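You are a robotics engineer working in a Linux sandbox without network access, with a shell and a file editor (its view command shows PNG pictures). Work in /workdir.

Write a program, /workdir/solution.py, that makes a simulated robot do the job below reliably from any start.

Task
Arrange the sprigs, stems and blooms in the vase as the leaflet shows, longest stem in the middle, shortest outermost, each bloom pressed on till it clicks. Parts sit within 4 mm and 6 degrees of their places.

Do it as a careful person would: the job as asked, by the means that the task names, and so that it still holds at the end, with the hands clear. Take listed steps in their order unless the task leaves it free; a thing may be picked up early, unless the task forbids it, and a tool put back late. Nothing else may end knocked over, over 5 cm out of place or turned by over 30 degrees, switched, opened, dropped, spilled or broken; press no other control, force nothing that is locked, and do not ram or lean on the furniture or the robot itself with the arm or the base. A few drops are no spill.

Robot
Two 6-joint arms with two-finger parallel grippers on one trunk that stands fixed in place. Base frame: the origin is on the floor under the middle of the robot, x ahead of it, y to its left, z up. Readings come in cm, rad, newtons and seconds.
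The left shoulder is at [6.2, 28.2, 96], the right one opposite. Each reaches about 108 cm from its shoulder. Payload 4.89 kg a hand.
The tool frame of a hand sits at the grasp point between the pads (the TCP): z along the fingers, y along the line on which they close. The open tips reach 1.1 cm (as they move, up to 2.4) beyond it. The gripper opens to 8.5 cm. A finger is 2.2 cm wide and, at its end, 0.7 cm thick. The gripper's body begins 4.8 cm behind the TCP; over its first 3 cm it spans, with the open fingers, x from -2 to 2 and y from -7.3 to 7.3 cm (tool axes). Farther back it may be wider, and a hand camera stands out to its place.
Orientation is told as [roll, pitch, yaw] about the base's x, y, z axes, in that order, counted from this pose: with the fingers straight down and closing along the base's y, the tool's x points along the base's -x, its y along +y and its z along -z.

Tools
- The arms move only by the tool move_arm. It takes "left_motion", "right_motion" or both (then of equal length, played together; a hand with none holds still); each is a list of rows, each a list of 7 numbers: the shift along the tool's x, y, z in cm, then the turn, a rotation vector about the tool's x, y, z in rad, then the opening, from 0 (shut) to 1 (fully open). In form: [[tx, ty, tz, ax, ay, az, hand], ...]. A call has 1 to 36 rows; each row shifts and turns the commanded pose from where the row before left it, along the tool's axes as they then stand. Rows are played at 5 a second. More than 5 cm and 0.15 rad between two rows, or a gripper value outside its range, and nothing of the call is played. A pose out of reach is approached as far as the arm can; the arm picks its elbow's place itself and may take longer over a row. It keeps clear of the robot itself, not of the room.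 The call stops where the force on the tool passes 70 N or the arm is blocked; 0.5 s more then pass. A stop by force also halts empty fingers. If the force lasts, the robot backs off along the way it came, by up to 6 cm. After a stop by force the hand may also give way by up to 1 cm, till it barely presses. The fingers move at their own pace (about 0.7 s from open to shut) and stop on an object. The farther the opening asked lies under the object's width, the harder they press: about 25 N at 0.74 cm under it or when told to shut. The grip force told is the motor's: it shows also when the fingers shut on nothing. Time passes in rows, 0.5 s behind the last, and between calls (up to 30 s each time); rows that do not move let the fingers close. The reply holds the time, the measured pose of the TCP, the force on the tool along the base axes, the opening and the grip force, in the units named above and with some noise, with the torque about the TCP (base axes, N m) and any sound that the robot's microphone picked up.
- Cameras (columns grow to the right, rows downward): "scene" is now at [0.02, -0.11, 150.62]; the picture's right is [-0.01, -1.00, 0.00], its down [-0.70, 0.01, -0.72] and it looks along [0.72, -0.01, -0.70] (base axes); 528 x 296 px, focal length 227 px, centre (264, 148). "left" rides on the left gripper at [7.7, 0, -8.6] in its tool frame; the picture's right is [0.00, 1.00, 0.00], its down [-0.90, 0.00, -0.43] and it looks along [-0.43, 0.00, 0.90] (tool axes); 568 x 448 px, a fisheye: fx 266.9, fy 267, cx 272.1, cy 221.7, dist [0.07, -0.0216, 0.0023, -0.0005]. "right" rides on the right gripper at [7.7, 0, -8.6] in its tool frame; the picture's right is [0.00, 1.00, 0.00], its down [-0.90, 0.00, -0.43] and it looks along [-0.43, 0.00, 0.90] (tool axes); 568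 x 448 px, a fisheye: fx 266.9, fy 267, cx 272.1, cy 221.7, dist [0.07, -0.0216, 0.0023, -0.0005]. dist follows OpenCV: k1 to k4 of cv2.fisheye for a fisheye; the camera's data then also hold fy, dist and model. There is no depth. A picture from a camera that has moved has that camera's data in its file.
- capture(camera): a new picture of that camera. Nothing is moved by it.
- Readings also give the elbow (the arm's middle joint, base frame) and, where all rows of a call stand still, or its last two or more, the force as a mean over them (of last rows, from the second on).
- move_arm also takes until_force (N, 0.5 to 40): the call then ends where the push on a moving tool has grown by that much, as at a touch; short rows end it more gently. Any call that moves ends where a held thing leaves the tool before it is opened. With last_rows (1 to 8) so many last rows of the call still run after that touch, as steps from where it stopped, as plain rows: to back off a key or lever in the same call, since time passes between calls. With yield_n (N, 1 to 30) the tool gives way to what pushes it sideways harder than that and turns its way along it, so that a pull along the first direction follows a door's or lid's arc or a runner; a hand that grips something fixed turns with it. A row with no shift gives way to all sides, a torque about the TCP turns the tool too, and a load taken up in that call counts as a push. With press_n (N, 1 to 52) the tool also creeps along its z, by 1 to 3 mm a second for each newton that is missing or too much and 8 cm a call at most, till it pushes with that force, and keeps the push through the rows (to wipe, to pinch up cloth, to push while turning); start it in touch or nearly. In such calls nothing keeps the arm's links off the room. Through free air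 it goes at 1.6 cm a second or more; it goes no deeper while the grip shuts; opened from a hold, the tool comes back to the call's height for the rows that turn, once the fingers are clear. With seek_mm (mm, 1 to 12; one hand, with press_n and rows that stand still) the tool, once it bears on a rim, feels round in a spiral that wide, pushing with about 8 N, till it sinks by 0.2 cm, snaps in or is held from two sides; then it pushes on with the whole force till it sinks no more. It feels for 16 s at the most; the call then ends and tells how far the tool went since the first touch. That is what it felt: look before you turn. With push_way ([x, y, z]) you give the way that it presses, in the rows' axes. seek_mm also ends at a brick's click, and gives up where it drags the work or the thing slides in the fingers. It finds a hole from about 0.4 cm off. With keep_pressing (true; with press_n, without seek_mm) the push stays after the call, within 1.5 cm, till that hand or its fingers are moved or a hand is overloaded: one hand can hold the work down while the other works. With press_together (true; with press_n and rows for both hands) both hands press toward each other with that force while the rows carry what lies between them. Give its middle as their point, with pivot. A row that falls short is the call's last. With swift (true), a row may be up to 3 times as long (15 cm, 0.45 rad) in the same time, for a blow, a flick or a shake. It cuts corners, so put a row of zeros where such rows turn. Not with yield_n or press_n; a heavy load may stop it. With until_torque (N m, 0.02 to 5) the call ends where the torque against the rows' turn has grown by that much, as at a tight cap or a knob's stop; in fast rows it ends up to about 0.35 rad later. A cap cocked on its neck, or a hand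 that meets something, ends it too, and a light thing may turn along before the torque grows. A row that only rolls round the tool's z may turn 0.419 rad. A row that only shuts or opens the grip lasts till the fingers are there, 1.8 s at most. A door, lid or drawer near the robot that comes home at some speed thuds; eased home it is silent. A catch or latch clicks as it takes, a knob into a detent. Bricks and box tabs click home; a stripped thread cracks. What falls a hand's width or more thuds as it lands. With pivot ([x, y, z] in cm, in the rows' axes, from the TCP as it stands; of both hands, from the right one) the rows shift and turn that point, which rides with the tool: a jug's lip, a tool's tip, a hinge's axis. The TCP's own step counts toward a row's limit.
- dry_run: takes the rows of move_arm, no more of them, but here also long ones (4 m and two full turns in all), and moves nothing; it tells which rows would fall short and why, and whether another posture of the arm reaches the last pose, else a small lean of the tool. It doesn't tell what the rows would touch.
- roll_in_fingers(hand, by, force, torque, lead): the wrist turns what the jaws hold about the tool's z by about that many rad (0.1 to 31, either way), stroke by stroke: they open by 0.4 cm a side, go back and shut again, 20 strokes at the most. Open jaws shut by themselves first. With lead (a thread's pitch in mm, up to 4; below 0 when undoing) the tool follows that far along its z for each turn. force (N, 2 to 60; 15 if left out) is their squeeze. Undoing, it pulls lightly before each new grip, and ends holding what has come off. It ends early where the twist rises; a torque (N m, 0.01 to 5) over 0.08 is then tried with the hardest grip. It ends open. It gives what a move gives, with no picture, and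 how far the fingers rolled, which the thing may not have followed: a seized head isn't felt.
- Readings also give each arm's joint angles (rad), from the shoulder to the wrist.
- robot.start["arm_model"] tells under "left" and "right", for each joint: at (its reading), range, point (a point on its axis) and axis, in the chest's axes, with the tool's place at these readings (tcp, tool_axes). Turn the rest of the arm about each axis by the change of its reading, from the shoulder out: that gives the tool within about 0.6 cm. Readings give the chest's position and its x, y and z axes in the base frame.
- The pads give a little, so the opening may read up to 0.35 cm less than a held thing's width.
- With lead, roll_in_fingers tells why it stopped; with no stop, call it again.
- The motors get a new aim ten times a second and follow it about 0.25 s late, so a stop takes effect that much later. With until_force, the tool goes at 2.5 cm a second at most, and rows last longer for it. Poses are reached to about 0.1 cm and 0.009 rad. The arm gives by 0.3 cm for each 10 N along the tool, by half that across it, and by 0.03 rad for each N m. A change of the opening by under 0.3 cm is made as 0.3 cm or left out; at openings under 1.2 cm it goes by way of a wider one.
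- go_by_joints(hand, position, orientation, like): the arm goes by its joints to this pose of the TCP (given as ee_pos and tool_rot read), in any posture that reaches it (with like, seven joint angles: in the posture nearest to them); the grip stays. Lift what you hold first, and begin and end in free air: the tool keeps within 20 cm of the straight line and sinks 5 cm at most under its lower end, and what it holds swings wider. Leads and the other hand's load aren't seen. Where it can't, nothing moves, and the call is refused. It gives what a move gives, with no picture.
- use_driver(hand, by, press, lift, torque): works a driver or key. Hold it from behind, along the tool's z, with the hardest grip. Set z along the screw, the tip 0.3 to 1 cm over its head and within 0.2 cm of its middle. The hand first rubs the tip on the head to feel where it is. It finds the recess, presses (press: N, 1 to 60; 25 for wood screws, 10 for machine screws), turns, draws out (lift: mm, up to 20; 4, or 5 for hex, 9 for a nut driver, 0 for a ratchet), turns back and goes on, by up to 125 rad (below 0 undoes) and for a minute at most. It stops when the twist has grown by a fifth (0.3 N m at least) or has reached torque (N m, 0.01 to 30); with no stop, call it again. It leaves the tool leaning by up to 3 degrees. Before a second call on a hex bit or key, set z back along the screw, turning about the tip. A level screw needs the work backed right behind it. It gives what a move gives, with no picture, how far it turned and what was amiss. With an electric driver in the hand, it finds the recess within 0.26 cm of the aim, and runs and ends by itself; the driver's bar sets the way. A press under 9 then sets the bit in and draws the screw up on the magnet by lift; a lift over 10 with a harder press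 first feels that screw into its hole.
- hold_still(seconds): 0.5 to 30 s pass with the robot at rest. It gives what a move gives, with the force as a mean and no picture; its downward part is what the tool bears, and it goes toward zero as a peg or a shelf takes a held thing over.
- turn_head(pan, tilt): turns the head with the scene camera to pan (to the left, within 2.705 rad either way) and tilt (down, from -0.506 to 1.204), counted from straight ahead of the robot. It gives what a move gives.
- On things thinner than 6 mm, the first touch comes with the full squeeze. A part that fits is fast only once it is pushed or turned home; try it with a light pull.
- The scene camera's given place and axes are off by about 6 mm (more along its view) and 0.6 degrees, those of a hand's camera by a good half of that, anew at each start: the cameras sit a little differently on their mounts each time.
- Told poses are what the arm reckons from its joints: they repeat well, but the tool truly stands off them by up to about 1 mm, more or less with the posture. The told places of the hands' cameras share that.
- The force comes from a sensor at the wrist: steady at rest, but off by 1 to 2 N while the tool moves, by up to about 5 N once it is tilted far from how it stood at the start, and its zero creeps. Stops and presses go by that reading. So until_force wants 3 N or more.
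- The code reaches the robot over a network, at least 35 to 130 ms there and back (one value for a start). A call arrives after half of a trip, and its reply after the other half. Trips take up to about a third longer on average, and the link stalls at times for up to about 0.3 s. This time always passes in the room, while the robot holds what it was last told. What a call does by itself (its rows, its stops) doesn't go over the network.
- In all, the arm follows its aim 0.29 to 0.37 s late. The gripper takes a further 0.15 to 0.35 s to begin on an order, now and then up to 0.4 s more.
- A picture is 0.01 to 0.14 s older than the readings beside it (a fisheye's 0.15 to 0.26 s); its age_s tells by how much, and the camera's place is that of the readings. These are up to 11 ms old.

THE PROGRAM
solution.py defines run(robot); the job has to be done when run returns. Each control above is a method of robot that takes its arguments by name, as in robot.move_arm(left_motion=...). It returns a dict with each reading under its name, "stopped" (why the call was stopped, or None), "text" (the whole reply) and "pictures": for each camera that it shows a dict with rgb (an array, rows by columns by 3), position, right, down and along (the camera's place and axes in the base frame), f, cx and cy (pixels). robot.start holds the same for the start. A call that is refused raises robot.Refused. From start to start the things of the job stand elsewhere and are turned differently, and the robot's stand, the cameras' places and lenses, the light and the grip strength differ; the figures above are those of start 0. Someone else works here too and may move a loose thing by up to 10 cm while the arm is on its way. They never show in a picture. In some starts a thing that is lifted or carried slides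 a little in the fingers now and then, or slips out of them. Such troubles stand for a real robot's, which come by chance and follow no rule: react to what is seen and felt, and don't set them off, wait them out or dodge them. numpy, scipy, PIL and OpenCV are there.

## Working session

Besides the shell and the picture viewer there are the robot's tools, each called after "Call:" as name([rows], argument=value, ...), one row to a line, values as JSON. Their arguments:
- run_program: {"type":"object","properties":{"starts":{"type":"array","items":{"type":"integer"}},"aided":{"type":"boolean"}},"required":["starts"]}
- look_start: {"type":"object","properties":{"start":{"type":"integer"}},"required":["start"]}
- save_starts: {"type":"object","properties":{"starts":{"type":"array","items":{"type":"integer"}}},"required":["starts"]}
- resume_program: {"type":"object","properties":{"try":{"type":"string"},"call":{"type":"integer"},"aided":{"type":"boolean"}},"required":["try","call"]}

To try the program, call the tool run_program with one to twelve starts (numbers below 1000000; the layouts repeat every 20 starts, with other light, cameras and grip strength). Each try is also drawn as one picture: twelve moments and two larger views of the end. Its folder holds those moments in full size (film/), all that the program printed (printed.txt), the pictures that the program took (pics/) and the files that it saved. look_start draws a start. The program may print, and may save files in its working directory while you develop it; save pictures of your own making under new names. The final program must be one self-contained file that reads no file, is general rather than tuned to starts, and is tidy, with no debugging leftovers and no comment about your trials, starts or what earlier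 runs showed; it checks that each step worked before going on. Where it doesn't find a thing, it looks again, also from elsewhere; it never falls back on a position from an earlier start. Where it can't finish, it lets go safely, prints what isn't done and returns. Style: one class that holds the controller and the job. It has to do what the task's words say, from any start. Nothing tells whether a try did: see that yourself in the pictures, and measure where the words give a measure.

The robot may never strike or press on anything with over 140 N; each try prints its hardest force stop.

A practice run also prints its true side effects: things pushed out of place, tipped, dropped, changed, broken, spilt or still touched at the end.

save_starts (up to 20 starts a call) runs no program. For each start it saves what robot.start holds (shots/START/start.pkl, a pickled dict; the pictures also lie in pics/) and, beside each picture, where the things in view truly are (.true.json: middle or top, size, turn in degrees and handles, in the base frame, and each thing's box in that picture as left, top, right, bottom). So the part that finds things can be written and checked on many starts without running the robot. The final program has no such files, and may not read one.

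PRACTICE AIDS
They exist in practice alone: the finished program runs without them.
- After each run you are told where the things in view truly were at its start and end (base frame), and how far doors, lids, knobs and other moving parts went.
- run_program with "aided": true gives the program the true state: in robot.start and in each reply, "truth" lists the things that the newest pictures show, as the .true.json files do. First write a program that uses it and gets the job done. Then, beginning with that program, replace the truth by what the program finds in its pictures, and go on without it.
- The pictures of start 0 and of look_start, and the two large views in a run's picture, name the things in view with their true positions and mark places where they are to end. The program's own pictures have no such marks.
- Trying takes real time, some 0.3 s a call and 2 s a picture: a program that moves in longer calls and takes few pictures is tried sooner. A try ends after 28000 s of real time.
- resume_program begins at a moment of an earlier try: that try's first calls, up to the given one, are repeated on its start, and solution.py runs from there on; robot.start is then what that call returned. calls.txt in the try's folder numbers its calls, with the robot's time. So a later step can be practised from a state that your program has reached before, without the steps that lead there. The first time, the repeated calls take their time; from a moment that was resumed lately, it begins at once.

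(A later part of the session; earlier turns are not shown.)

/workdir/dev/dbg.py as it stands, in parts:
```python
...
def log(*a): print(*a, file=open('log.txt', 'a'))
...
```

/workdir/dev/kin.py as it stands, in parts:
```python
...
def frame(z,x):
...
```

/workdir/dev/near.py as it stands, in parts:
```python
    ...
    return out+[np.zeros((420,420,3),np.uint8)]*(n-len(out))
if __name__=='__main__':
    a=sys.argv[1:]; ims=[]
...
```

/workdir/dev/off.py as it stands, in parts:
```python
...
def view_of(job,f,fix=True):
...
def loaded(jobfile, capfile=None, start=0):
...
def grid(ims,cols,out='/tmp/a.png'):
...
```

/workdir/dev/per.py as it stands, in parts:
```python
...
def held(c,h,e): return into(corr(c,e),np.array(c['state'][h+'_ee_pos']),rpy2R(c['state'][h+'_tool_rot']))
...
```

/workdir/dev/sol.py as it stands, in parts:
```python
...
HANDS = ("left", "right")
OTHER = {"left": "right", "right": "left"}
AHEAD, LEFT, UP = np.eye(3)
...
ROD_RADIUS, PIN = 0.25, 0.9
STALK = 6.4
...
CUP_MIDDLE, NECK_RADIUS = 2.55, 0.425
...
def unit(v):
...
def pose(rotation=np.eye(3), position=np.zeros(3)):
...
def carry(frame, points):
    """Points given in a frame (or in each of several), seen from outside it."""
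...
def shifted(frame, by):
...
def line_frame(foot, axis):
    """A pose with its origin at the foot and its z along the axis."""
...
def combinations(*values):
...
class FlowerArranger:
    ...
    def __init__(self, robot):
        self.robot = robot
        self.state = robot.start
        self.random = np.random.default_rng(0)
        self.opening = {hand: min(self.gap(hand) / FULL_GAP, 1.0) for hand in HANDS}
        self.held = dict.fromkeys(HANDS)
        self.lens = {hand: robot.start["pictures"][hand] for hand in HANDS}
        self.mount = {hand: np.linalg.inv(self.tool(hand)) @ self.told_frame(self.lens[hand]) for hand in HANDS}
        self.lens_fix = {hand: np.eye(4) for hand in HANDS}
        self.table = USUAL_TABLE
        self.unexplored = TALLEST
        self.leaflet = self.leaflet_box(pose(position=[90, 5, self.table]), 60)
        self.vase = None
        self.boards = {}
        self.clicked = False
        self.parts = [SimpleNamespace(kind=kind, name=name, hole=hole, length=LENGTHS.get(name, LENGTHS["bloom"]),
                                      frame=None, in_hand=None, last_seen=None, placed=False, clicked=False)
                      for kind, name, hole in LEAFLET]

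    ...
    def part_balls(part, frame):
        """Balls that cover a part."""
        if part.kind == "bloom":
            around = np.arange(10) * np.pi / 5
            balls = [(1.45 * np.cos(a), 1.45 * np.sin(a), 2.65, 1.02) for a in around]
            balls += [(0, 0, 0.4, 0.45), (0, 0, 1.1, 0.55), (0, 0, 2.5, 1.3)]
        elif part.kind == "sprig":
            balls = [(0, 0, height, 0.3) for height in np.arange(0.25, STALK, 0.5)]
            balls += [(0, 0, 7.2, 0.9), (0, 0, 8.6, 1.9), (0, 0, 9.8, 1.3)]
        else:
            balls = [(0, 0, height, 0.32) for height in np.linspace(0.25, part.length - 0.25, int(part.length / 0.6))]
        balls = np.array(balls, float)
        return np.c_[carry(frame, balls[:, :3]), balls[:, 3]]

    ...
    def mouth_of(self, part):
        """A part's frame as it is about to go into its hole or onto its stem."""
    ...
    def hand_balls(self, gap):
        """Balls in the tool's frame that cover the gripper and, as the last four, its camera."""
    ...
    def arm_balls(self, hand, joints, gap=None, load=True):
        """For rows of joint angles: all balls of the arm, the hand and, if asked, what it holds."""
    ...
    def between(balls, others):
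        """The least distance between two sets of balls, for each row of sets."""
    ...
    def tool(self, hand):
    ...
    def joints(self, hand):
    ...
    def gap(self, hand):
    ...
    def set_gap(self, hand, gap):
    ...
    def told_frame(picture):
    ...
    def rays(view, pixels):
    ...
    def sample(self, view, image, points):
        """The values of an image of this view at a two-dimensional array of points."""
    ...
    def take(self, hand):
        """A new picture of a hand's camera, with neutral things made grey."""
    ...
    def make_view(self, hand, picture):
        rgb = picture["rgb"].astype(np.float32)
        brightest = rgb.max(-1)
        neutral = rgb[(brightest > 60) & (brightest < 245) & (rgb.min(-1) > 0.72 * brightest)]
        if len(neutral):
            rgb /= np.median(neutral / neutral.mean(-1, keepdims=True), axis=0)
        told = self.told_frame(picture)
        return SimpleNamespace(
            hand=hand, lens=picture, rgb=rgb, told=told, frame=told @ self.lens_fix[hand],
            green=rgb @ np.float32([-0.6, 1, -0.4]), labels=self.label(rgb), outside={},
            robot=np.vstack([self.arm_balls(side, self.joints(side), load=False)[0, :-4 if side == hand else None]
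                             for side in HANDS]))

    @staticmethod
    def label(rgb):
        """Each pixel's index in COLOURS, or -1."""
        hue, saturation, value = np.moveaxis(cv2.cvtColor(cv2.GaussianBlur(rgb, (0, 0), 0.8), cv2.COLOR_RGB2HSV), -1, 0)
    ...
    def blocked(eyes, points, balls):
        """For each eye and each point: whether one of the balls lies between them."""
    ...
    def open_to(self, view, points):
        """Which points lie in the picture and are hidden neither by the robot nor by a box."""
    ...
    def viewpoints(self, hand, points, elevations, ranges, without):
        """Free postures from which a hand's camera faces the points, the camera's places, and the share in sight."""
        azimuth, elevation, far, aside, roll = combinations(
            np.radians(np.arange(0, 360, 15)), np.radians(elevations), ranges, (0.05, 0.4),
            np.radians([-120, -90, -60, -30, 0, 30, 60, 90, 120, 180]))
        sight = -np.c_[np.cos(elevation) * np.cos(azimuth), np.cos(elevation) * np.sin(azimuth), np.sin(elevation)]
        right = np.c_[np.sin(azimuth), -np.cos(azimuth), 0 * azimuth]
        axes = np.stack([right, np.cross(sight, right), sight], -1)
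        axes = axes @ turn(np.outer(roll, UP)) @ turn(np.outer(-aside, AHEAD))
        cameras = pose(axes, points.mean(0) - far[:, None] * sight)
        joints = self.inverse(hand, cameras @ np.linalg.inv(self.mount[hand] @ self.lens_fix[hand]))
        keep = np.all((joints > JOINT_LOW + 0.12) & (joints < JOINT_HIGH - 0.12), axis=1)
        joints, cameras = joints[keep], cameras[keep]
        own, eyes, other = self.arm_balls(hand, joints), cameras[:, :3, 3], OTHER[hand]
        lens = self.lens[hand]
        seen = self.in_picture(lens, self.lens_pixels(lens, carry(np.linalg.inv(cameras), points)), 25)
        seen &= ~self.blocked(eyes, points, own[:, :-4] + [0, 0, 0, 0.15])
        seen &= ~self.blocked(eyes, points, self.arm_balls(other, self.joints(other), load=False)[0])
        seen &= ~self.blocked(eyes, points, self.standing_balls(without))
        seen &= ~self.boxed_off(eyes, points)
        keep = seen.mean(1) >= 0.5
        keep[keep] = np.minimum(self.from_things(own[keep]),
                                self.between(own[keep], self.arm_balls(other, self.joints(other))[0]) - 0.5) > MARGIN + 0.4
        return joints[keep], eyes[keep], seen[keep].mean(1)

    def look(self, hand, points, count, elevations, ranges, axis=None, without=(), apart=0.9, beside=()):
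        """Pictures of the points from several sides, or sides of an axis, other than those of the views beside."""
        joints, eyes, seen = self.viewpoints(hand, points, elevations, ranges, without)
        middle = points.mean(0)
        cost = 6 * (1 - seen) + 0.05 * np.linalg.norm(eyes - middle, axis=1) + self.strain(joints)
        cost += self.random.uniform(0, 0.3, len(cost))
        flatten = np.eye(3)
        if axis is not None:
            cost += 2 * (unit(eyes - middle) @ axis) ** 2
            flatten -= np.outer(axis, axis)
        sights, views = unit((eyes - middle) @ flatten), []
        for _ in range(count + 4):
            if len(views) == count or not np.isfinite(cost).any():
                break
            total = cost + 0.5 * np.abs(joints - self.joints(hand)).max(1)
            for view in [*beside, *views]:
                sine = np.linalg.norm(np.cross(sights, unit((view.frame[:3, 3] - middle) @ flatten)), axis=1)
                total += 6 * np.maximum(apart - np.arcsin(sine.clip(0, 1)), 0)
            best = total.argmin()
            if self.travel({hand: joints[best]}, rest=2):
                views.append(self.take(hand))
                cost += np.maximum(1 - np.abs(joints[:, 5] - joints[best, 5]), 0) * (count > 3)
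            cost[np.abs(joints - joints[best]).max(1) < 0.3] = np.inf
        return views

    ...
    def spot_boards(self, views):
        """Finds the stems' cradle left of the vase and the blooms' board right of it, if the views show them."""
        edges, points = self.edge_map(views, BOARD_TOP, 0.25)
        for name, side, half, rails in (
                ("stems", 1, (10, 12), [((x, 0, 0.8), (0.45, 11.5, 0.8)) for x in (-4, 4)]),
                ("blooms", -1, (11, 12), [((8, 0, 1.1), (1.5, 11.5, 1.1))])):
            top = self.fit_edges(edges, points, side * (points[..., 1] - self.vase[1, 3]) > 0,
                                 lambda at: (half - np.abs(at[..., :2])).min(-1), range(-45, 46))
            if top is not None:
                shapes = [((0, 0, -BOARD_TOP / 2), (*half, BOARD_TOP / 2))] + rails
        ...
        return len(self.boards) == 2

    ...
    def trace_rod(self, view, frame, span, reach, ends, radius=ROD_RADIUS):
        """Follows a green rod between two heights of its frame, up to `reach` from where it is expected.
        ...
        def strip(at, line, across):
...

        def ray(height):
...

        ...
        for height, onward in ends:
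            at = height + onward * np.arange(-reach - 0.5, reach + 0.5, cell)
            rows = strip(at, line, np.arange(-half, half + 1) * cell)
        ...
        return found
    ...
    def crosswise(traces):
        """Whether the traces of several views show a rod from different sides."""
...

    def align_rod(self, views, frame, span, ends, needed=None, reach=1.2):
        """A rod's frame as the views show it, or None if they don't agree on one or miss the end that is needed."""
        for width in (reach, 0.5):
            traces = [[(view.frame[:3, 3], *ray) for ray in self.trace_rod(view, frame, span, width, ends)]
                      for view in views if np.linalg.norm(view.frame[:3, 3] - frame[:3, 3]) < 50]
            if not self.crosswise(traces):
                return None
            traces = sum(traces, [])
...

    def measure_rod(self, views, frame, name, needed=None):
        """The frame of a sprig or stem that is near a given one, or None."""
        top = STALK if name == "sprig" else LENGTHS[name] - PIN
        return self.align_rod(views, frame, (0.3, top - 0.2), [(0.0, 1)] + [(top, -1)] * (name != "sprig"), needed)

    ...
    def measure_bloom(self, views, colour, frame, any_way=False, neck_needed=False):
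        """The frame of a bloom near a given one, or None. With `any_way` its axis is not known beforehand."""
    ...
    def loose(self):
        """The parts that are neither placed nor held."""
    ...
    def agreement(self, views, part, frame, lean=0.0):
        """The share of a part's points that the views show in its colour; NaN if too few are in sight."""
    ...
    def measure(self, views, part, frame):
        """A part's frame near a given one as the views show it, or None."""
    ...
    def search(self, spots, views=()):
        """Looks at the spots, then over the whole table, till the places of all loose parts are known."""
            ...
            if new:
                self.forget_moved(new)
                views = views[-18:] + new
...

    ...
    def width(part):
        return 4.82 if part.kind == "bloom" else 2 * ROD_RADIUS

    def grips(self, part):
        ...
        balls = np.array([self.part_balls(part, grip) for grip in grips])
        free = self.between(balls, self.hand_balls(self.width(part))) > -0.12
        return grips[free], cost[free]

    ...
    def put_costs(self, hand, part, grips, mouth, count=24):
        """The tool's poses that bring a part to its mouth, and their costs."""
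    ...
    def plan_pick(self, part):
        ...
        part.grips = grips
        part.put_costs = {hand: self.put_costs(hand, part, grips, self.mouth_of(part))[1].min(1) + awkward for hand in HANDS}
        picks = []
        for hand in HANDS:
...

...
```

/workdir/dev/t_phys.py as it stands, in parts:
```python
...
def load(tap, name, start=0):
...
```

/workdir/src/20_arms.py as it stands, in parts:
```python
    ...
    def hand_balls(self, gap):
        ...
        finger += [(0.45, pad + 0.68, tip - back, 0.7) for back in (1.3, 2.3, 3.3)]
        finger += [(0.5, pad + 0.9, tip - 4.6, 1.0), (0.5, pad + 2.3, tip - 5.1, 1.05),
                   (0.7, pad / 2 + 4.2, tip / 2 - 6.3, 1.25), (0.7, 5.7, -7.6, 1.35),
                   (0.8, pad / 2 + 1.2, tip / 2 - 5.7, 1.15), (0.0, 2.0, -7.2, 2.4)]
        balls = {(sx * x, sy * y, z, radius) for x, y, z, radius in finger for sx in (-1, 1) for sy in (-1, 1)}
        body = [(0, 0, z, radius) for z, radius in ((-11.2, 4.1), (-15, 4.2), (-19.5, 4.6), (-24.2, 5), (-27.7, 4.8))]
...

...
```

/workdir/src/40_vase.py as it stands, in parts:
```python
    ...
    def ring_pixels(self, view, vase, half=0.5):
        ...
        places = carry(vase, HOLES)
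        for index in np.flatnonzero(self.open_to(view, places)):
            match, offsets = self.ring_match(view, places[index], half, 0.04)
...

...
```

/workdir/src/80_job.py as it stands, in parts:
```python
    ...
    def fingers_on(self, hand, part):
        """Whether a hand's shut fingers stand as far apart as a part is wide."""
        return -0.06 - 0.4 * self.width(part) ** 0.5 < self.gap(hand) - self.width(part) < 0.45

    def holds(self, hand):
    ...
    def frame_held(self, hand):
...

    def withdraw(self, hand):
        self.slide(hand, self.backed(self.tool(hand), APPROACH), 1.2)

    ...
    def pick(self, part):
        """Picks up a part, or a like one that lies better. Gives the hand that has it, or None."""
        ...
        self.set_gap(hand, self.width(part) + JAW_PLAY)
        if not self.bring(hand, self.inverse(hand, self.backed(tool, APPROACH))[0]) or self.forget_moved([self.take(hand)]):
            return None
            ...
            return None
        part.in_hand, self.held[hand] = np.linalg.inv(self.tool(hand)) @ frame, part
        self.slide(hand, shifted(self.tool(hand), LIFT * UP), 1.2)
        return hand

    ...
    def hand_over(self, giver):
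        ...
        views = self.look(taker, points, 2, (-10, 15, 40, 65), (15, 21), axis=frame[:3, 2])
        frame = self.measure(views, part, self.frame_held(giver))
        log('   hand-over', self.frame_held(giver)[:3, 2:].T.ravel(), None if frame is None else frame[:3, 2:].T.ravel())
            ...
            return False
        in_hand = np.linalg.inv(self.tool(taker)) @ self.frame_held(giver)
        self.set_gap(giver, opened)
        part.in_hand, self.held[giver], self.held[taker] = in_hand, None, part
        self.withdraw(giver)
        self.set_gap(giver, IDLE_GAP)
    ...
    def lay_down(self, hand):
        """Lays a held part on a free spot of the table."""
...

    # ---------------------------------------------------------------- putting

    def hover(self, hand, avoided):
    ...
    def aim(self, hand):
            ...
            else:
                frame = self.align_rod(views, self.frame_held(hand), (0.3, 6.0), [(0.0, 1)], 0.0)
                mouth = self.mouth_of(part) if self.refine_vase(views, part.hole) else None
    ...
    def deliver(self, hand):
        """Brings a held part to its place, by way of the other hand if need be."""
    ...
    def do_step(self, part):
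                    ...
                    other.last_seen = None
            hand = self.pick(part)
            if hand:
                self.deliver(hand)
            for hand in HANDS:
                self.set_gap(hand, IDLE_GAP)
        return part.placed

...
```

```bash
cd /workdir && sed -i 's/for index in np.flatnonzero(self.open_to(view, places)):/for index in np.flatnonzero(self.open_to(view, places + (self.vase - vase)[2, 3] * UP)):/' src/40_vase.py && python3 /tmp/q2.py | grep -E "True|False"; grep -B3 "moved" runs/017_start22/log.txt runs/017_start25/log.txt runs/017_start20/log.txt | grep -E "capture|moved" | cut -c1-120 | head -20
cat > dev/lab.py <<'E'
# lab.py out pkls... : picture and its labels side by side
import sys; sys.path.insert(0,'/workdir/dev')
from off import *
ims=[]
for f in sys.argv[1:]:
    job=loaded(sorted(glob.glob(os.path.dirname(f)+'/job*.pkl'))[0]); v=view_of(job,f)
    pal=np.array([[0,255,0],[255,0,0],[255,128,0],[255,255,0],[255,128,255],[100,0,255],[0,0,0]])
    ims+=[v.rgb,pal[v.labels]*0.8+v.rgb*.2]
grid(ims,2)
E

```

```text
True
True
runs/017_start22/log.txt-49 capture left
runs/017_start22/log.txt-51 capture left
runs/017_start22/log.txt:   moved orange [ 81.19 -14.04  74.79] 0.0
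runs/017_start25/log.txt-139 capture right
runs/017_start25/log.txt:   moved pink [ 77.08 -27.53  74.73] 0.5
runs/017_start25/log.txt-147 capture right
runs/017_start25/log.txt:   moved pink [ 76.95 -27.53  74.79] 0.6363636363636364
runs/017_start25/log.txt-155 capture right
runs/017_start25/log.txt:   moved pink [ 76.98 -27.54  74.75] 0.5454545454545454
runs/017_start25/log.txt-163 capture right
runs/017_start25/log.txt:   moved pink [ 77.01 -27.52  74.8 ] 0.6363636363636364
runs/017_start25/log.txt-171 capture right
runs/017_start25/log.txt:   moved pink [ 77.   -27.53  74.75] 0.5
runs/017_start25/log.txt-179 capture right
runs/017_start25/log.txt:   moved pink [ 76.98 -27.53  74.76] 0.5
runs/017_start25/log.txt-187 capture right
runs/017_start25/log.txt:   moved pink [ 77.   -27.53  74.81] 0.5
runs/017_start25/log.txt-195 capture right
runs/017_start25/log.txt:   moved pink [ 76.96 -27.56  74.78] 0.5
```

```bash
cd /workdir && python3 dev/lab.py runs/017_start22/c049.pkl runs/017_start22/c051.pkl runs/017_start25/c139.pkl
```

```text
(no output)
```

View /tmp/a.png

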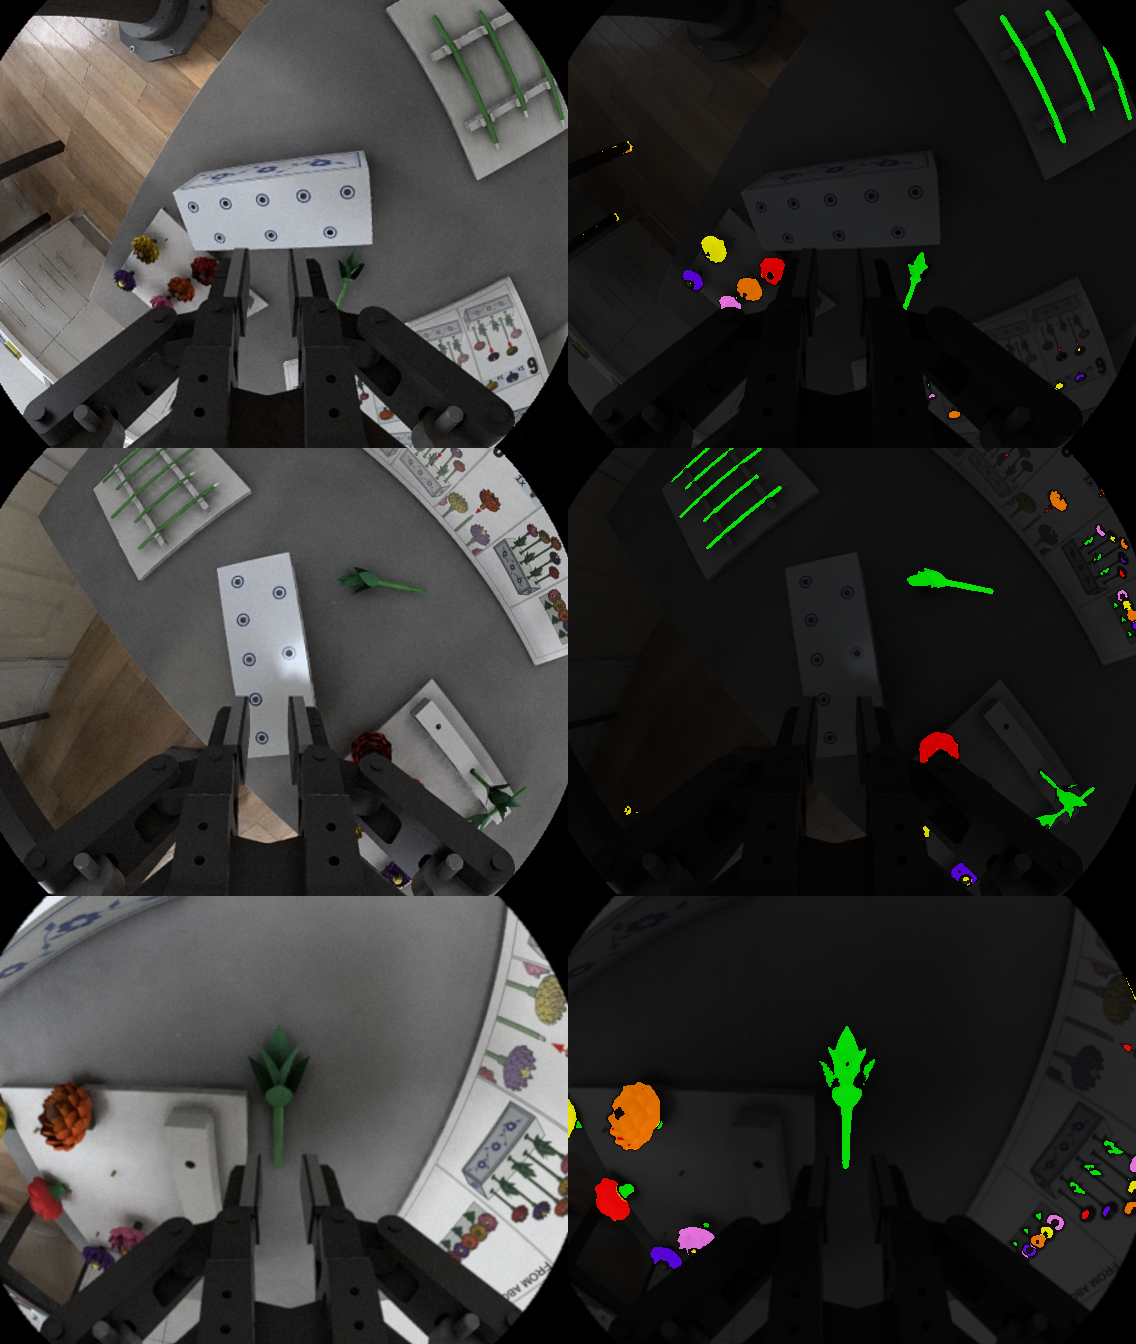

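```bash
cd /workdir && cat > /tmp/q3.py <<'E'
import sys; sys.path.insert(0,'/workdir/dev')
from off import *
d='/workdir/runs/017_start20'
job=loaded(d+'/job173.pkl'); ims=[]
fs={}
for f in sorted(glob.glob(d+'/c[0-9]*.pkl')):
    c=pickle.load(open(f,'rb')); g=round(c['state'][c['hand']+'_finger_gap']); fs.setdefault(g,[]).append(f)
print({k:len(v) for k,v in fs.items()})
for f in [fs[2][0],fs[2][5],fs[1][0],fs[6][0]]:
    v=view_of(job,f); 
    Y,X=np.mgrid[0:448:2,0:568:2]; r=job.rays(v,np.stack([X,Y],-1).reshape(-1,2).astype(float))
    m=job.blocked(v.frame[:3,3],v.frame[:3,3]+25*r,v.robot).reshape(X.shape)
    m=cv2.resize(np.uint8(m),(568,448),interpolation=0); im=np.clip(255*(v.rgb/255)**.6,0,255).astype(np.uint8).copy()
    cv2.drawContours(im,cv2.findContours(m,cv2.RETR_LIST,cv2.CHAIN_APPROX_NONE)[0],-1,(255,0,0),1); ims.append(im)
grid(ims,2)
E
python3 /tmp/q3.py
```

```text
{2: 69, 1: 8, 6: 10}
```

View /tmp/a.png

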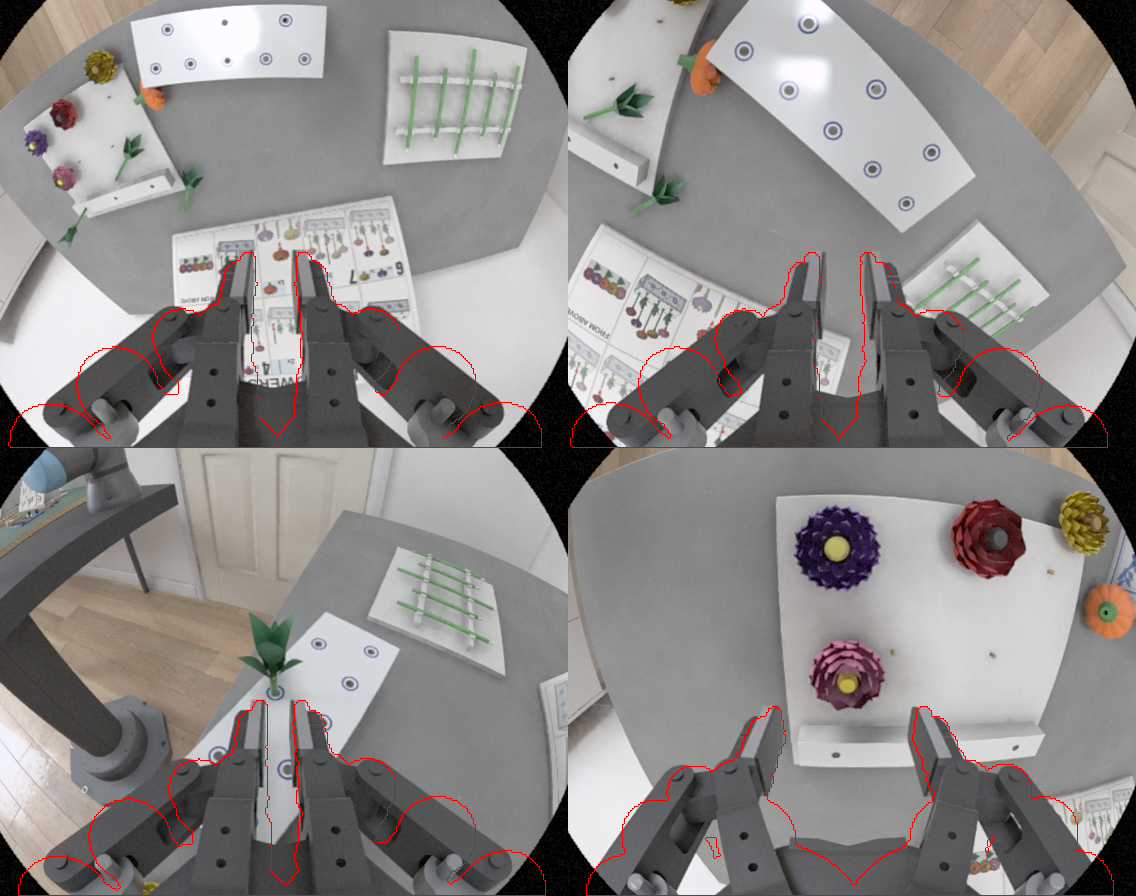

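```bash
cd /workdir && python3 - <<'E'
p='src/20_arms.py'; s=open(p).read()
old=s[s.index("        finger += [(0.5, pad + 0.9, tip - 4.6, 1.0)"):s.index("        balls = {(sx * x")]
new='''        finger += [(0.5, pad + 0.9, tip - 4.6, 1.0), (0.8, pad / 2 + 1.2, tip / 2 - 5.7, 1.15),
                   (0.0, 2.0, -7.2, 2.4), (0.9, 0.0, -6.1, 1.4)]
        finger += map(tuple, np.linspace((0.55, pad + 2.3, tip - 5.1, 1.08), (0.75, 5.9, -7.3, 1.35), 5))
'''
s=s.replace(old,new); open(p,'w').write(s)
E
python3 /tmp/q3.py; for s in 20 21 22 23 25 26; do echo == $s; awk '/capture/{c=$1} /^STEP|AIM.*None|hand-over|ENTER|FINISH|LOST|INSPECT|HOVER.*inf/{print c, $0}' runs/017_start$s/log.txt | grep -vE "ENTER \[0. 0. 0.\] (True 0.[78]|False 0.[456])|FINISH.* 1.0$|INSPECT.* 1.0$" | awk '/STEP/{s=$3; next} {print s, $0}' | cut -c1-200; done
```

```text
{2: 69, 1: 8, 6: 10}
== 20
short 110 HOVER left inf
short 118    hand-over [ -0.12  -0.84   0.54  84.66 -16.8   86.63] [ -0.13  -0.83   0.54  84.65 -17.02  86.62]
short 142 HOVER left inf
short 150    hand-over [  0.19  -0.77   0.61  85.16 -17.66  85.68] [  0.19  -0.78   0.6   85.12 -17.8   85.71]
medium 222 HOVER left inf
medium 230    hand-over [ 0.05 -0.69  0.72 86.3  -6.2  86.61] [ 0.04 -0.69  0.72 86.18 -6.45 86.65]
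medium 254 HOVER left inf
medium 262    hand-over [  0.03  -0.62   0.78  84.4  -16.57  82.25] [  0.01  -0.62   0.79  84.43 -16.79  82.14]
purple 321    ENTER [0. 0. 0.] False -0.06
purple 321    ENTER [0.13 0.   0.  ] False -0.04
purple 321    ENTER [-0.13  0.    0.  ] False -0.03
purple 321    ENTER [0.07 0.11 0.  ] False -0.05
purple 321    ENTER [-0.07 -0.11  0.  ] False 0.61
long 352 HOVER left inf
long 360    hand-over [ 0.02 -0.73  0.68 78.04 31.35 82.11] [ 0.02 -0.74  0.68 77.95 31.1  82.14]
orange 383 HOVER right inf
orange 391    hand-over [ 0.35  0.89  0.28 82.44 -2.03 95.27] [ 0.34  0.9   0.29 82.45 -2.04 95.43]
== 21
== 22
sprig 82    FINISH sprig False 0.8181818181818182
sprig 85 HOVER right inf
sprig 93    hand-over [-0.78  0.45  0.43 90.48 -5.8  84.57] None
sprig 104 AIM 2 expected [ 0.   -0.01  1.   79.65  2.71 82.05] seen None mouth [79.52  2.55 80.39] [ 0.    0.    1.   79.52  2.55 80.39]
sprig 108 AIM 4 expected [ 0.   -0.01  1.   79.65  2.71 82.05] seen None mouth [79.53  2.55 80.38] [ 0.    0.    1.   79.53  2.55 80.38]
sprig 142    FINISH sprig False 0.9090909090909091
short 145 HOVER left inf
short 153    hand-over [  0.37  -0.65   0.67  71.87 -16.53  82.92] [  0.38  -0.65   0.65  71.72 -16.47  82.81]
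short 179 HOVER left inf
short 187    hand-over [  0.43  -0.58   0.69  78.31 -17.17  85.83] None
pink 219 AIM 2 expected [-0.    0.    1.   75.04  3.35 89.31] seen None mouth [75.18  3.38 87.86] [ 0.   -0.    1.   75.1   3.34 87.85]
medium 257 HOVER left inf
medium 265    hand-over [-0.03 -0.9   0.43 81.89 -3.5  85.66] [-0.03 -0.9   0.44 81.87 -3.42 85.33]
medium 289 HOVER left inf
medium 297    hand-over [ 0.53 -0.81  0.24 78.81 -5.63 86.73] [ 0.54 -0.81  0.23 78.73 -5.62 86.6 ]
medium 316    FINISH medium False 0.9473684210526315
yellow 329    ENTER [0. 0. 0.] False 0.39
long 378 HOVER left inf
long 386    hand-over [ 0.24 -0.96  0.17 79.16 -8.74 83.35] [ 0.24 -0.96  0.16 79.11 -8.74 83.22]
long 409    FINISH long False nan
orange 454    INSPECT red 0.9333333333333333
orange 454    INSPECT purple 0.9666666666666667
== 23
sprig 61    FINISH sprig False 0.9090909090909091
sprig 64 HOVER right inf
sprig 72    hand-over [-0.86  0.45  0.23 85.85 -9.39 92.21] None
== 25
sprig 108 HOVER right inf
sprig 116    hand-over [ -0.69   0.54   0.48  74.86 -19.27  91.81] [ -0.69   0.54   0.49  74.96 -19.22  91.9 ]
== 26
sprig 168    FINISH sprig False 0.9090909090909091
```

View /tmp/a.png

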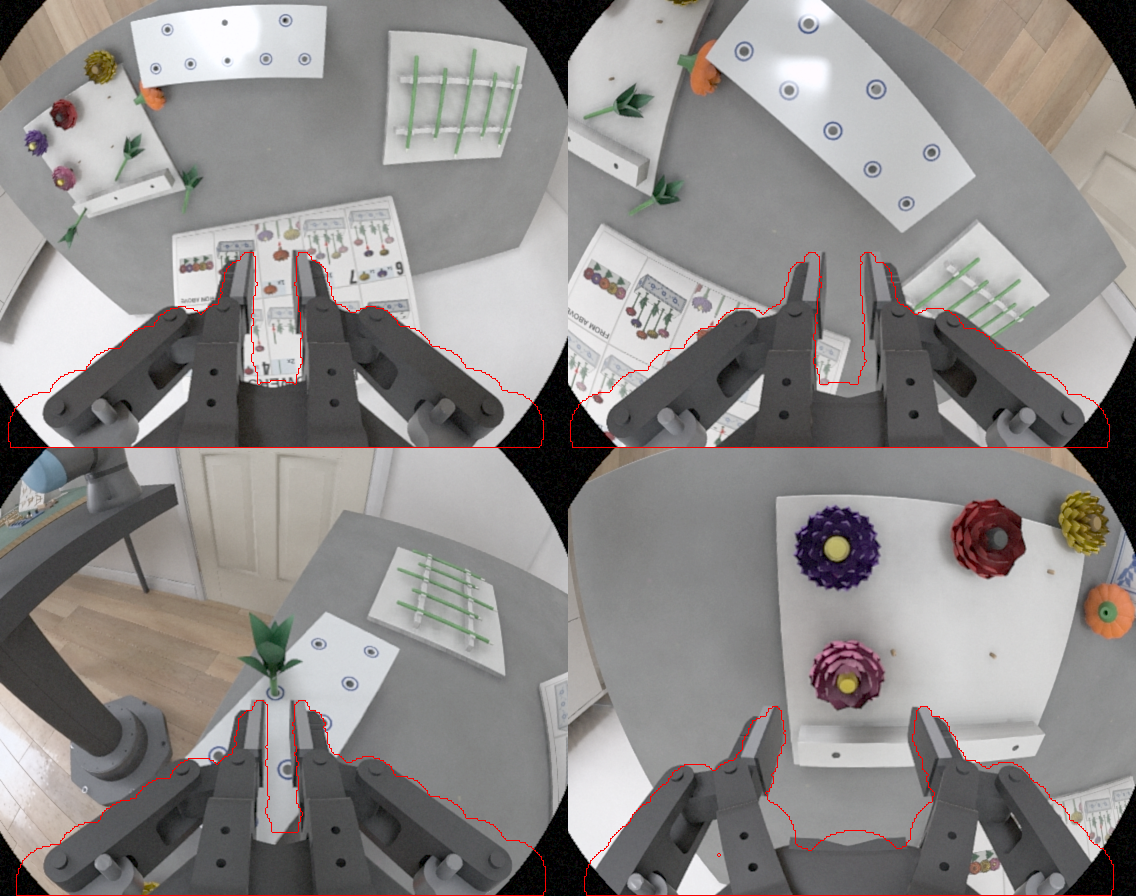

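```bash
cd /workdir && cat > dev/rod.py <<'E'
# rod.py rundir ids ax ay az x y z top [ ; ...] : straightened strips of a rod in views, with trace results
import sys; sys.path.insert(0,'/workdir/dev')
from off import *
def show(d,ids,F,top):
    jf=[f for f in sorted(glob.glob(d+'/job*.pkl')) if int(f[-7:-4])<ids[0]][-1]
    job=loaded(jf); ims=[]; vs=[]
    for i in ids:
        v=view_of(job,f'{d}/c{i:03d}.pkl'); vs.append(v)
        foot,axis=F[:3,3],F[:3,2]; side=unit(np.cross(axis,foot-v.frame[:3,3]))
        H,A=np.meshgrid(np.linspace(12,-3,450),np.linspace(-3,3,180),indexing='ij')
        P=foot+H[...,None]*axis+A[...,None]*side
        im=np.clip(job.sample(v,v.rgb,P)*1.2,0,255).astype(np.uint8).copy()
        o=job.open_to(v,P[:,90]); im[o,88:92:3]=(255,255,0); im[~o,88:92:3]=(255,0,0); im[360,60:120]=(255,0,0)
        t=job.trace_rod(v,F,(0.3,top),1.2,[(0.0,1)])
        cv2.putText(im,f'{i} n{len(t)}',(3,15),0,.5,(255,0,255)); ims.append(im)
    r=job.align_rod(vs,F,(0.3,top),[(0.0,1)],0.0); print(ids,None if r is None else r[:3,2:].T.ravel())
    return ims
if __name__=='__main__':
    ims=[]
    for spec in sys.argv[1:]:
        w=spec.split(); v=np.array(w[2:],float)
        ims+=show('/workdir/runs/'+w[0],[int(i) for i in w[1].split(',')],line_frame(v[3:6],unit(v[:3])),v[6])
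    grid(ims,min(len(ims),7))
E
grep -E "^(8[6-9]|9[0-3]|10[0-8]|18[0-7]) cap" runs/017_start22/log.txt | tr '\n' ' '; python3 dev/rod.py "017_start22 91,93 -0.78 0.45 0.43 90.48 -5.8 84.57 6.2" "017_start22 102,104,106,108 0 -0.01 1 79.65 2.71 82.05 6" "017_start22 185,187 0.43 -0.58 0.69 78.31 -17.17 85.83 10.2" "017_start23 70,72 -0.86  0.45  0.23 85.85 -9.39 92.21 6.2"
```

```text
91 capture left 93 capture left 102 capture right 104 capture right 106 capture right 108 capture right 185 capture right 187 capture right [91, 93] None
[102, 104, 106, 108] None
[185, 187] None
[70, 72] None
```

View /tmp/a.png

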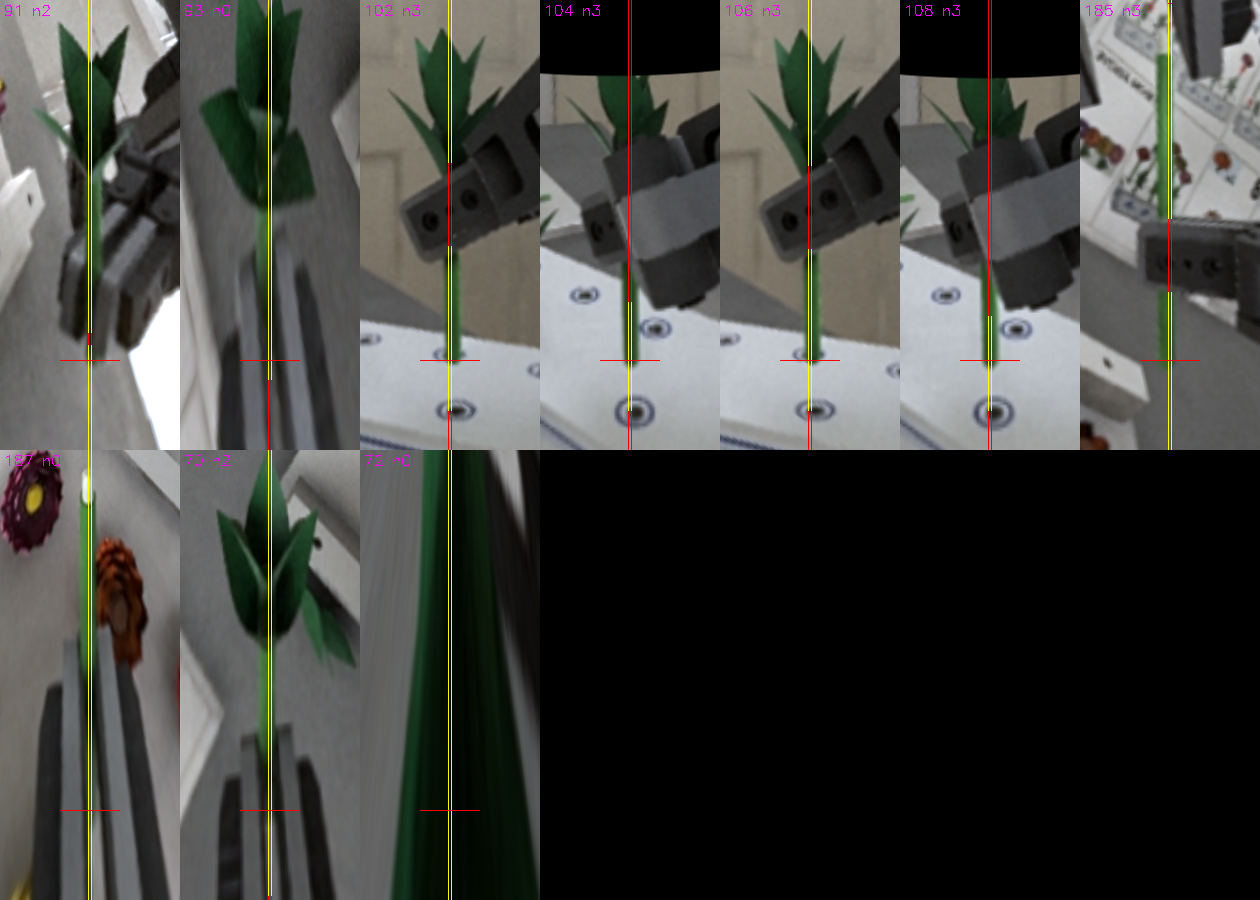

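```bash
cd /workdir && cat > /tmp/q4.py <<'E'
import sys; sys.path.insert(0,'/workdir/dev')
from off import *
d='/workdir/runs/017_start20'
job=loaded(d+'/job173.pkl'); top=job.boards['blooms'][0][0]@pose(position=.45*UP); print(top[:3,3],job.table)
vs=[view_of(job,f) for f in sorted(glob.glob(d+'/c[0-9]*.pkl')) if int(f[-7:-4])>60]
p=carry(top,np.array([7.5,8,2.]))
vs=[v for v in vs if job.open_to(v,p[None]+.5*UP)[0] and np.linalg.norm(v.frame[:3,3]-p)<32 and unit(v.frame[:3,3]-p)[2]>.4]; print(len(vs))
ims=[]
for h in (1.8,2.0,2.2,2.4):
    X,Y=np.meshgrid(np.arange(4.5,10.5,.02),np.arange(5,13,.02),indexing='ij')
    P=carry(top,np.stack([X,Y,0*X+h],-1).reshape(-1,3)).reshape(*X.shape,3)
    im=np.median([job.sample(v,v.rgb,P) for v in vs],0).astype(np.uint8).copy()
    im[::50,::4]=(255,0,0); im[::4,::50]=(255,0,0); ims.append(im)
grid(ims,2)
E
python3 /tmp/q4.py
```

```text
[ 77.25 -23.75  74.9 ] 73.99822812911724
12
```

View /tmp/a.png

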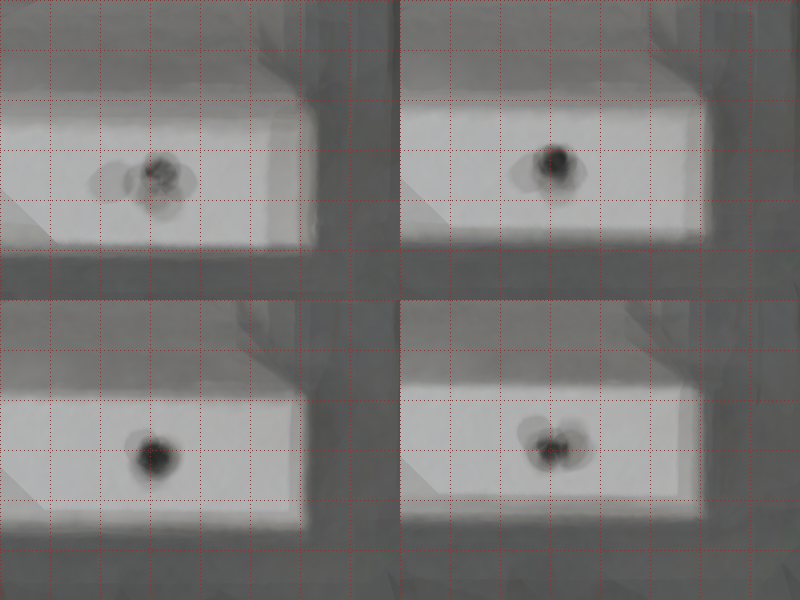

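```bash
cd /workdir && cat > dev/ed.py <<'E'
def sub(name,*pairs):
    import glob
    p=glob.glob(f'/workdir/src/{name}*')[0]; s=open(p).read()
    for a,b in zip(pairs[::2],pairs[1::2]):
        assert s.count(a)==1,(name,s.count(a),a)
        s=s.replace(a,b)
    open(p,'w').write(s)
def method(name,fn,new):
    """replace a whole method"""
    import glob,re
    p=glob.glob(f'/workdir/src/{name}*')[0]; s=open(p).read()
    m=re.search(r'(    @staticmethod\n)?    def '+fn+r'\(.*?\n\n(?=    (def |@|# ---))|(    @staticmethod\n)?    def '+fn+r'\(.*\Z',s,re.S); assert m,fn
    s=s[:m.start()]+(new.strip('\n')+'\n\n' if new.strip() else '')+s[m.end():]
    open(p,'w').write(s)
E
cp -r src /tmp/src_017 && python3 - <<'E'
import sys; sys.path.insert(0,'/workdir/dev')
from ed import *
sub('45','[((8, 0, 1.1), (1.5, 11.5, 1.1))]','[((7.5, 0, 1.1), (1.35, 11.15, 1.1))]')
sub('10','placed=False, clicked=False)','placed=False, clicked=False,\n                                      by_leaves=False)')
sub('30','''        told = self.told_frame(picture)
        return SimpleNamespace(
            hand=hand, lens=picture, rgb=rgb, told=told, frame=told @ self.lens_fix[hand],
            green=rgb @ np.float32([-0.6, 1, -0.4]), labels=self.label(rgb), outside={},
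            robot=np.vstack([self.arm_balls(side, self.joints(side), load=False)[0, :-4 if side == hand else None]
                             for side in HANDS]))
''','''        told = self.told_frame(picture)
        return SimpleNamespace(
            hand=hand, lens=picture, rgb=rgb, told=told, frame=told @ self.lens_fix[hand],
            green=rgb @ np.float32([-0.6, 1, -0.4]), labels=self.label(rgb), outside={},
            robot=np.vstack([self.arm_balls(hand, self.joints(hand), load=False)[0, :-4], self.screen(OTHER[hand])]))

    def screen(self, hand):
        """The balls with which an arm blocks the other hand's sight; the slit between shut fingers counts as closed."""
        return self.arm_balls(hand, self.joints(hand), self.gap(hand) * (self.gap(hand) > 1), load=False)[0]
''',
'self.arm_balls(other, self.joints(other), load=False)[0])','self.screen(other))',
'''            cost += 2 * (unit(eyes - middle) @ axis) ** 2
''','''            endwise = np.abs(unit(eyes - middle) @ axis)
            cost += np.where(endwise < 0.85, 2 * endwise ** 2, np.inf)
''')
sub('50','''    def align_rod(self, views, frame, span, ends, needed=None, reach=1.2):
        """A rod's frame as the views show it, or None if they don't agree on one or miss the end that is needed."""
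''','''    def pad_trace(self, hand):
        """A trace like a camera's, which tells that a held rod lies midway between the pads."""
        frame = self.frame_held(hand)
        eye = frame[:3, 3] + 20 * np.cross(self.tool(hand)[:3, 1], frame[:3, 2])
        return [(eye, unit(carry(frame, height * UP) - eye), None) for height in (0, STALK)]

    def align_rod(self, views, frame, span, ends, needed=None, holder=None):
        """A rod's frame as the views show it, or None if they don't agree on one or miss the end that is needed."""
''','for width in (reach, 0.5):','for width in (1.2, 0.5):',
'''            if not self.crosswise(traces):
''','''            if holder and not self.crosswise(traces):
                traces.append(self.pad_trace(holder))
            if not self.crosswise(traces):
''',
'def measure_rod(self, views, frame, name, needed=None):','def measure_rod(self, views, frame, name, holder=None):',
'* (name != "sprig"), needed)','* (name != "sprig"), None, holder)',
'at = height + onward * np.arange(-reach - 0.5, reach + 0.5, cell)','at = height + onward * np.arange(-2 * reach, 2 * reach, cell)')
method('60','measure','''
    def measure_held(self, views, hand):
        """The frame of a held part as the views show it, or None."""
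        part = self.held[hand]
        if part.kind == "bloom":
            return self.measure_bloom(views, part.name, self.frame_held(hand))
        return self.measure_rod(views, self.frame_held(hand), part.name, hand)
''')
method('60','forget_moved','''
    def forget_moved(self, views, parts):
        """Forgets the places of those parts that the views show not to be there. Tells whether there were any."""
        moved = [part for part in parts if part.frame is not None and self.agreement(views, part, part.frame) < 0.7]
        for part in moved:
            log('   moved', part.name, part.frame[:3, 3], self.agreement(views, part, part.frame))
            part.last_seen, part.frame = carry(part.frame, part.length / 2 * UP), None
        return bool(moved)
''')
sub('60','self.forget_moved(new)','self.forget_moved(new, self.loose())')
sub('70','return 4.82 if part.kind == "bloom" else 2 * ROD_RADIUS','return 4.82 if part.kind == "bloom" else 3.6 if part.by_leaves else 2 * ROD_RADIUS',
'''        elif part.kind == "sprig":
''','''        elif part.by_leaves:
            height, slant, depth = combinations((8.2, 8.8, 9.4), slants, (1.0, 1.5, 2.0))
            cost = np.abs(np.cos(slant)) + 0.5 * depth + 0.5 * np.abs(height - 8.8)
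        elif part.kind == "sprig":
''','''        free = self.between(balls, self.hand_balls(self.width(part))) > -0.12
''','''        free = self.between(balls, self.hand_balls(self.width(part) + 0.4 * part.by_leaves)) > -0.12
''',
'''        part.put_costs = {hand: self.put_costs(hand, part, grips, self.mouth_of(part))[1].min(1) + awkward for hand in HANDS}
''','''        part.put_costs = {hand: awkward + (0 if part.by_leaves else self.put_costs(hand, part, grips, self.mouth_of(part))[1].min(1))
                          for hand in HANDS}
''')
sub('80','''        return -0.06 - 0.4 * self.width(part) ** 0.5 < self.gap(hand) - self.width(part) < 0.45
''','''        return (3.9 if part.kind == "bloom" else 0.17) < self.gap(hand) < self.width(part) + 0.45 + part.by_leaves
''',
'''    def withdraw(self, hand):''','''    def take_hold(self, hand, part, frame):
        """Takes note of a part that the fingers have shut on and so brought into their middle."""
        in_hand, flat = np.linalg.inv(self.tool(hand)) @ frame, np.array([1.0, 0.0, 1.0])
        if part.kind == "bloom":
            part.in_hand = shifted(in_hand, -carry(in_hand, CUP_MIDDLE * UP)[1] * LEFT)
        else:
            part.in_hand = line_frame(in_hand[:3, 3] * flat, unit(in_hand[:3, 2] * flat))
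        self.held[hand] = part

    def withdraw(self, hand):''',
'self.forget_moved([self.take(hand)])','self.forget_moved([self.take(hand)], [part])',
'''        part.in_hand, self.held[hand] = np.linalg.inv(self.tool(hand)) @ frame, part
''','''        self.take_hold(hand, part, frame)
''',
'frame = self.measure(views, part, self.frame_held(giver))','frame = self.measure_held(views, giver)',
'''        in_hand = np.linalg.inv(self.tool(taker)) @ self.frame_held(giver)
        self.set_gap(giver, opened)
        part.in_hand, self.held[giver], self.held[taker] = in_hand, None, part
''','''        self.take_hold(taker, part, self.frame_held(giver))
        self.held[giver] = None
        self.set_gap(giver, opened)
''',
'[(0.0, 1)], 0.0)','[(0.0, 1)], 0.0, hand)',
'''            hand = self.pick(part)
            if hand:
                self.deliver(hand)
''','''            hand = self.pick(part)
            if hand:
                self.deliver(hand)
            elif part.kind == "sprig" and (part.frame is not None or attempt % 3 == 2):
                self.move_aside(part)
''',
'''    # ---------------------------------------------------------------- putting
''','''    def move_aside(self, sprig):
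        """Takes a sprig by its leaves and lays it where the fingers can get at its stalk."""
        sprig.by_leaves = True
        hand = self.pick(sprig)
        if hand:
            self.lay_down(hand)
        sprig.by_leaves = False

    # ---------------------------------------------------------------- putting
''')
E
sed -n '/def lay_down/,/def move_aside/p' src/80_job.py
```

```text
    def lay_down(self, hand):
        """Lays a held part on a free spot of the table."""
        part, options = self.held[hand], []
        for _ in range(150):
            heading = turn(self.random.uniform(0, 2 * np.pi) * UP) @ AHEAD
            axis = unit(heading + {"sprig": 0.2, "stem": 0.0, "bloom": self.random.choice([0.8, 99])}[part.kind] * UP)
            frame = line_frame(np.r_[self.random.uniform([65, -35], [100, 45]), self.table + 0.7], axis)
            balls = self.part_balls(part, frame)
            if self.over_table(balls).min() > 2 and self.from_things(balls[None] + [0, 0, 2, 2.0])[0] > -0.3:
                tools = self.around(frame, part.in_hand[None])[0]
                costs = self.stage_costs(hand, part, [(shifted(tools, rise * UP), self.width(part) + JAW_PLAY, 0.1, 0.4)
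                                                      for rise in (0, LIFT)])
                options.append((costs.min(), tools[costs.argmin()]))
        for cost, tool in sorted(options, key=lambda option: option[0])[:5]:
            if np.isfinite(cost) and self.holds(hand) and self.bring(hand, self.inverse(hand, shifted(tool, LIFT * UP))[0]):
                self.slide(hand, shifted(tool, -0.5 * UP), 0.5, until_force=5)
                break
        if self.held[hand]:
            self.release(hand)
            self.withdraw(hand)

    def move_aside(self, sprig):
```

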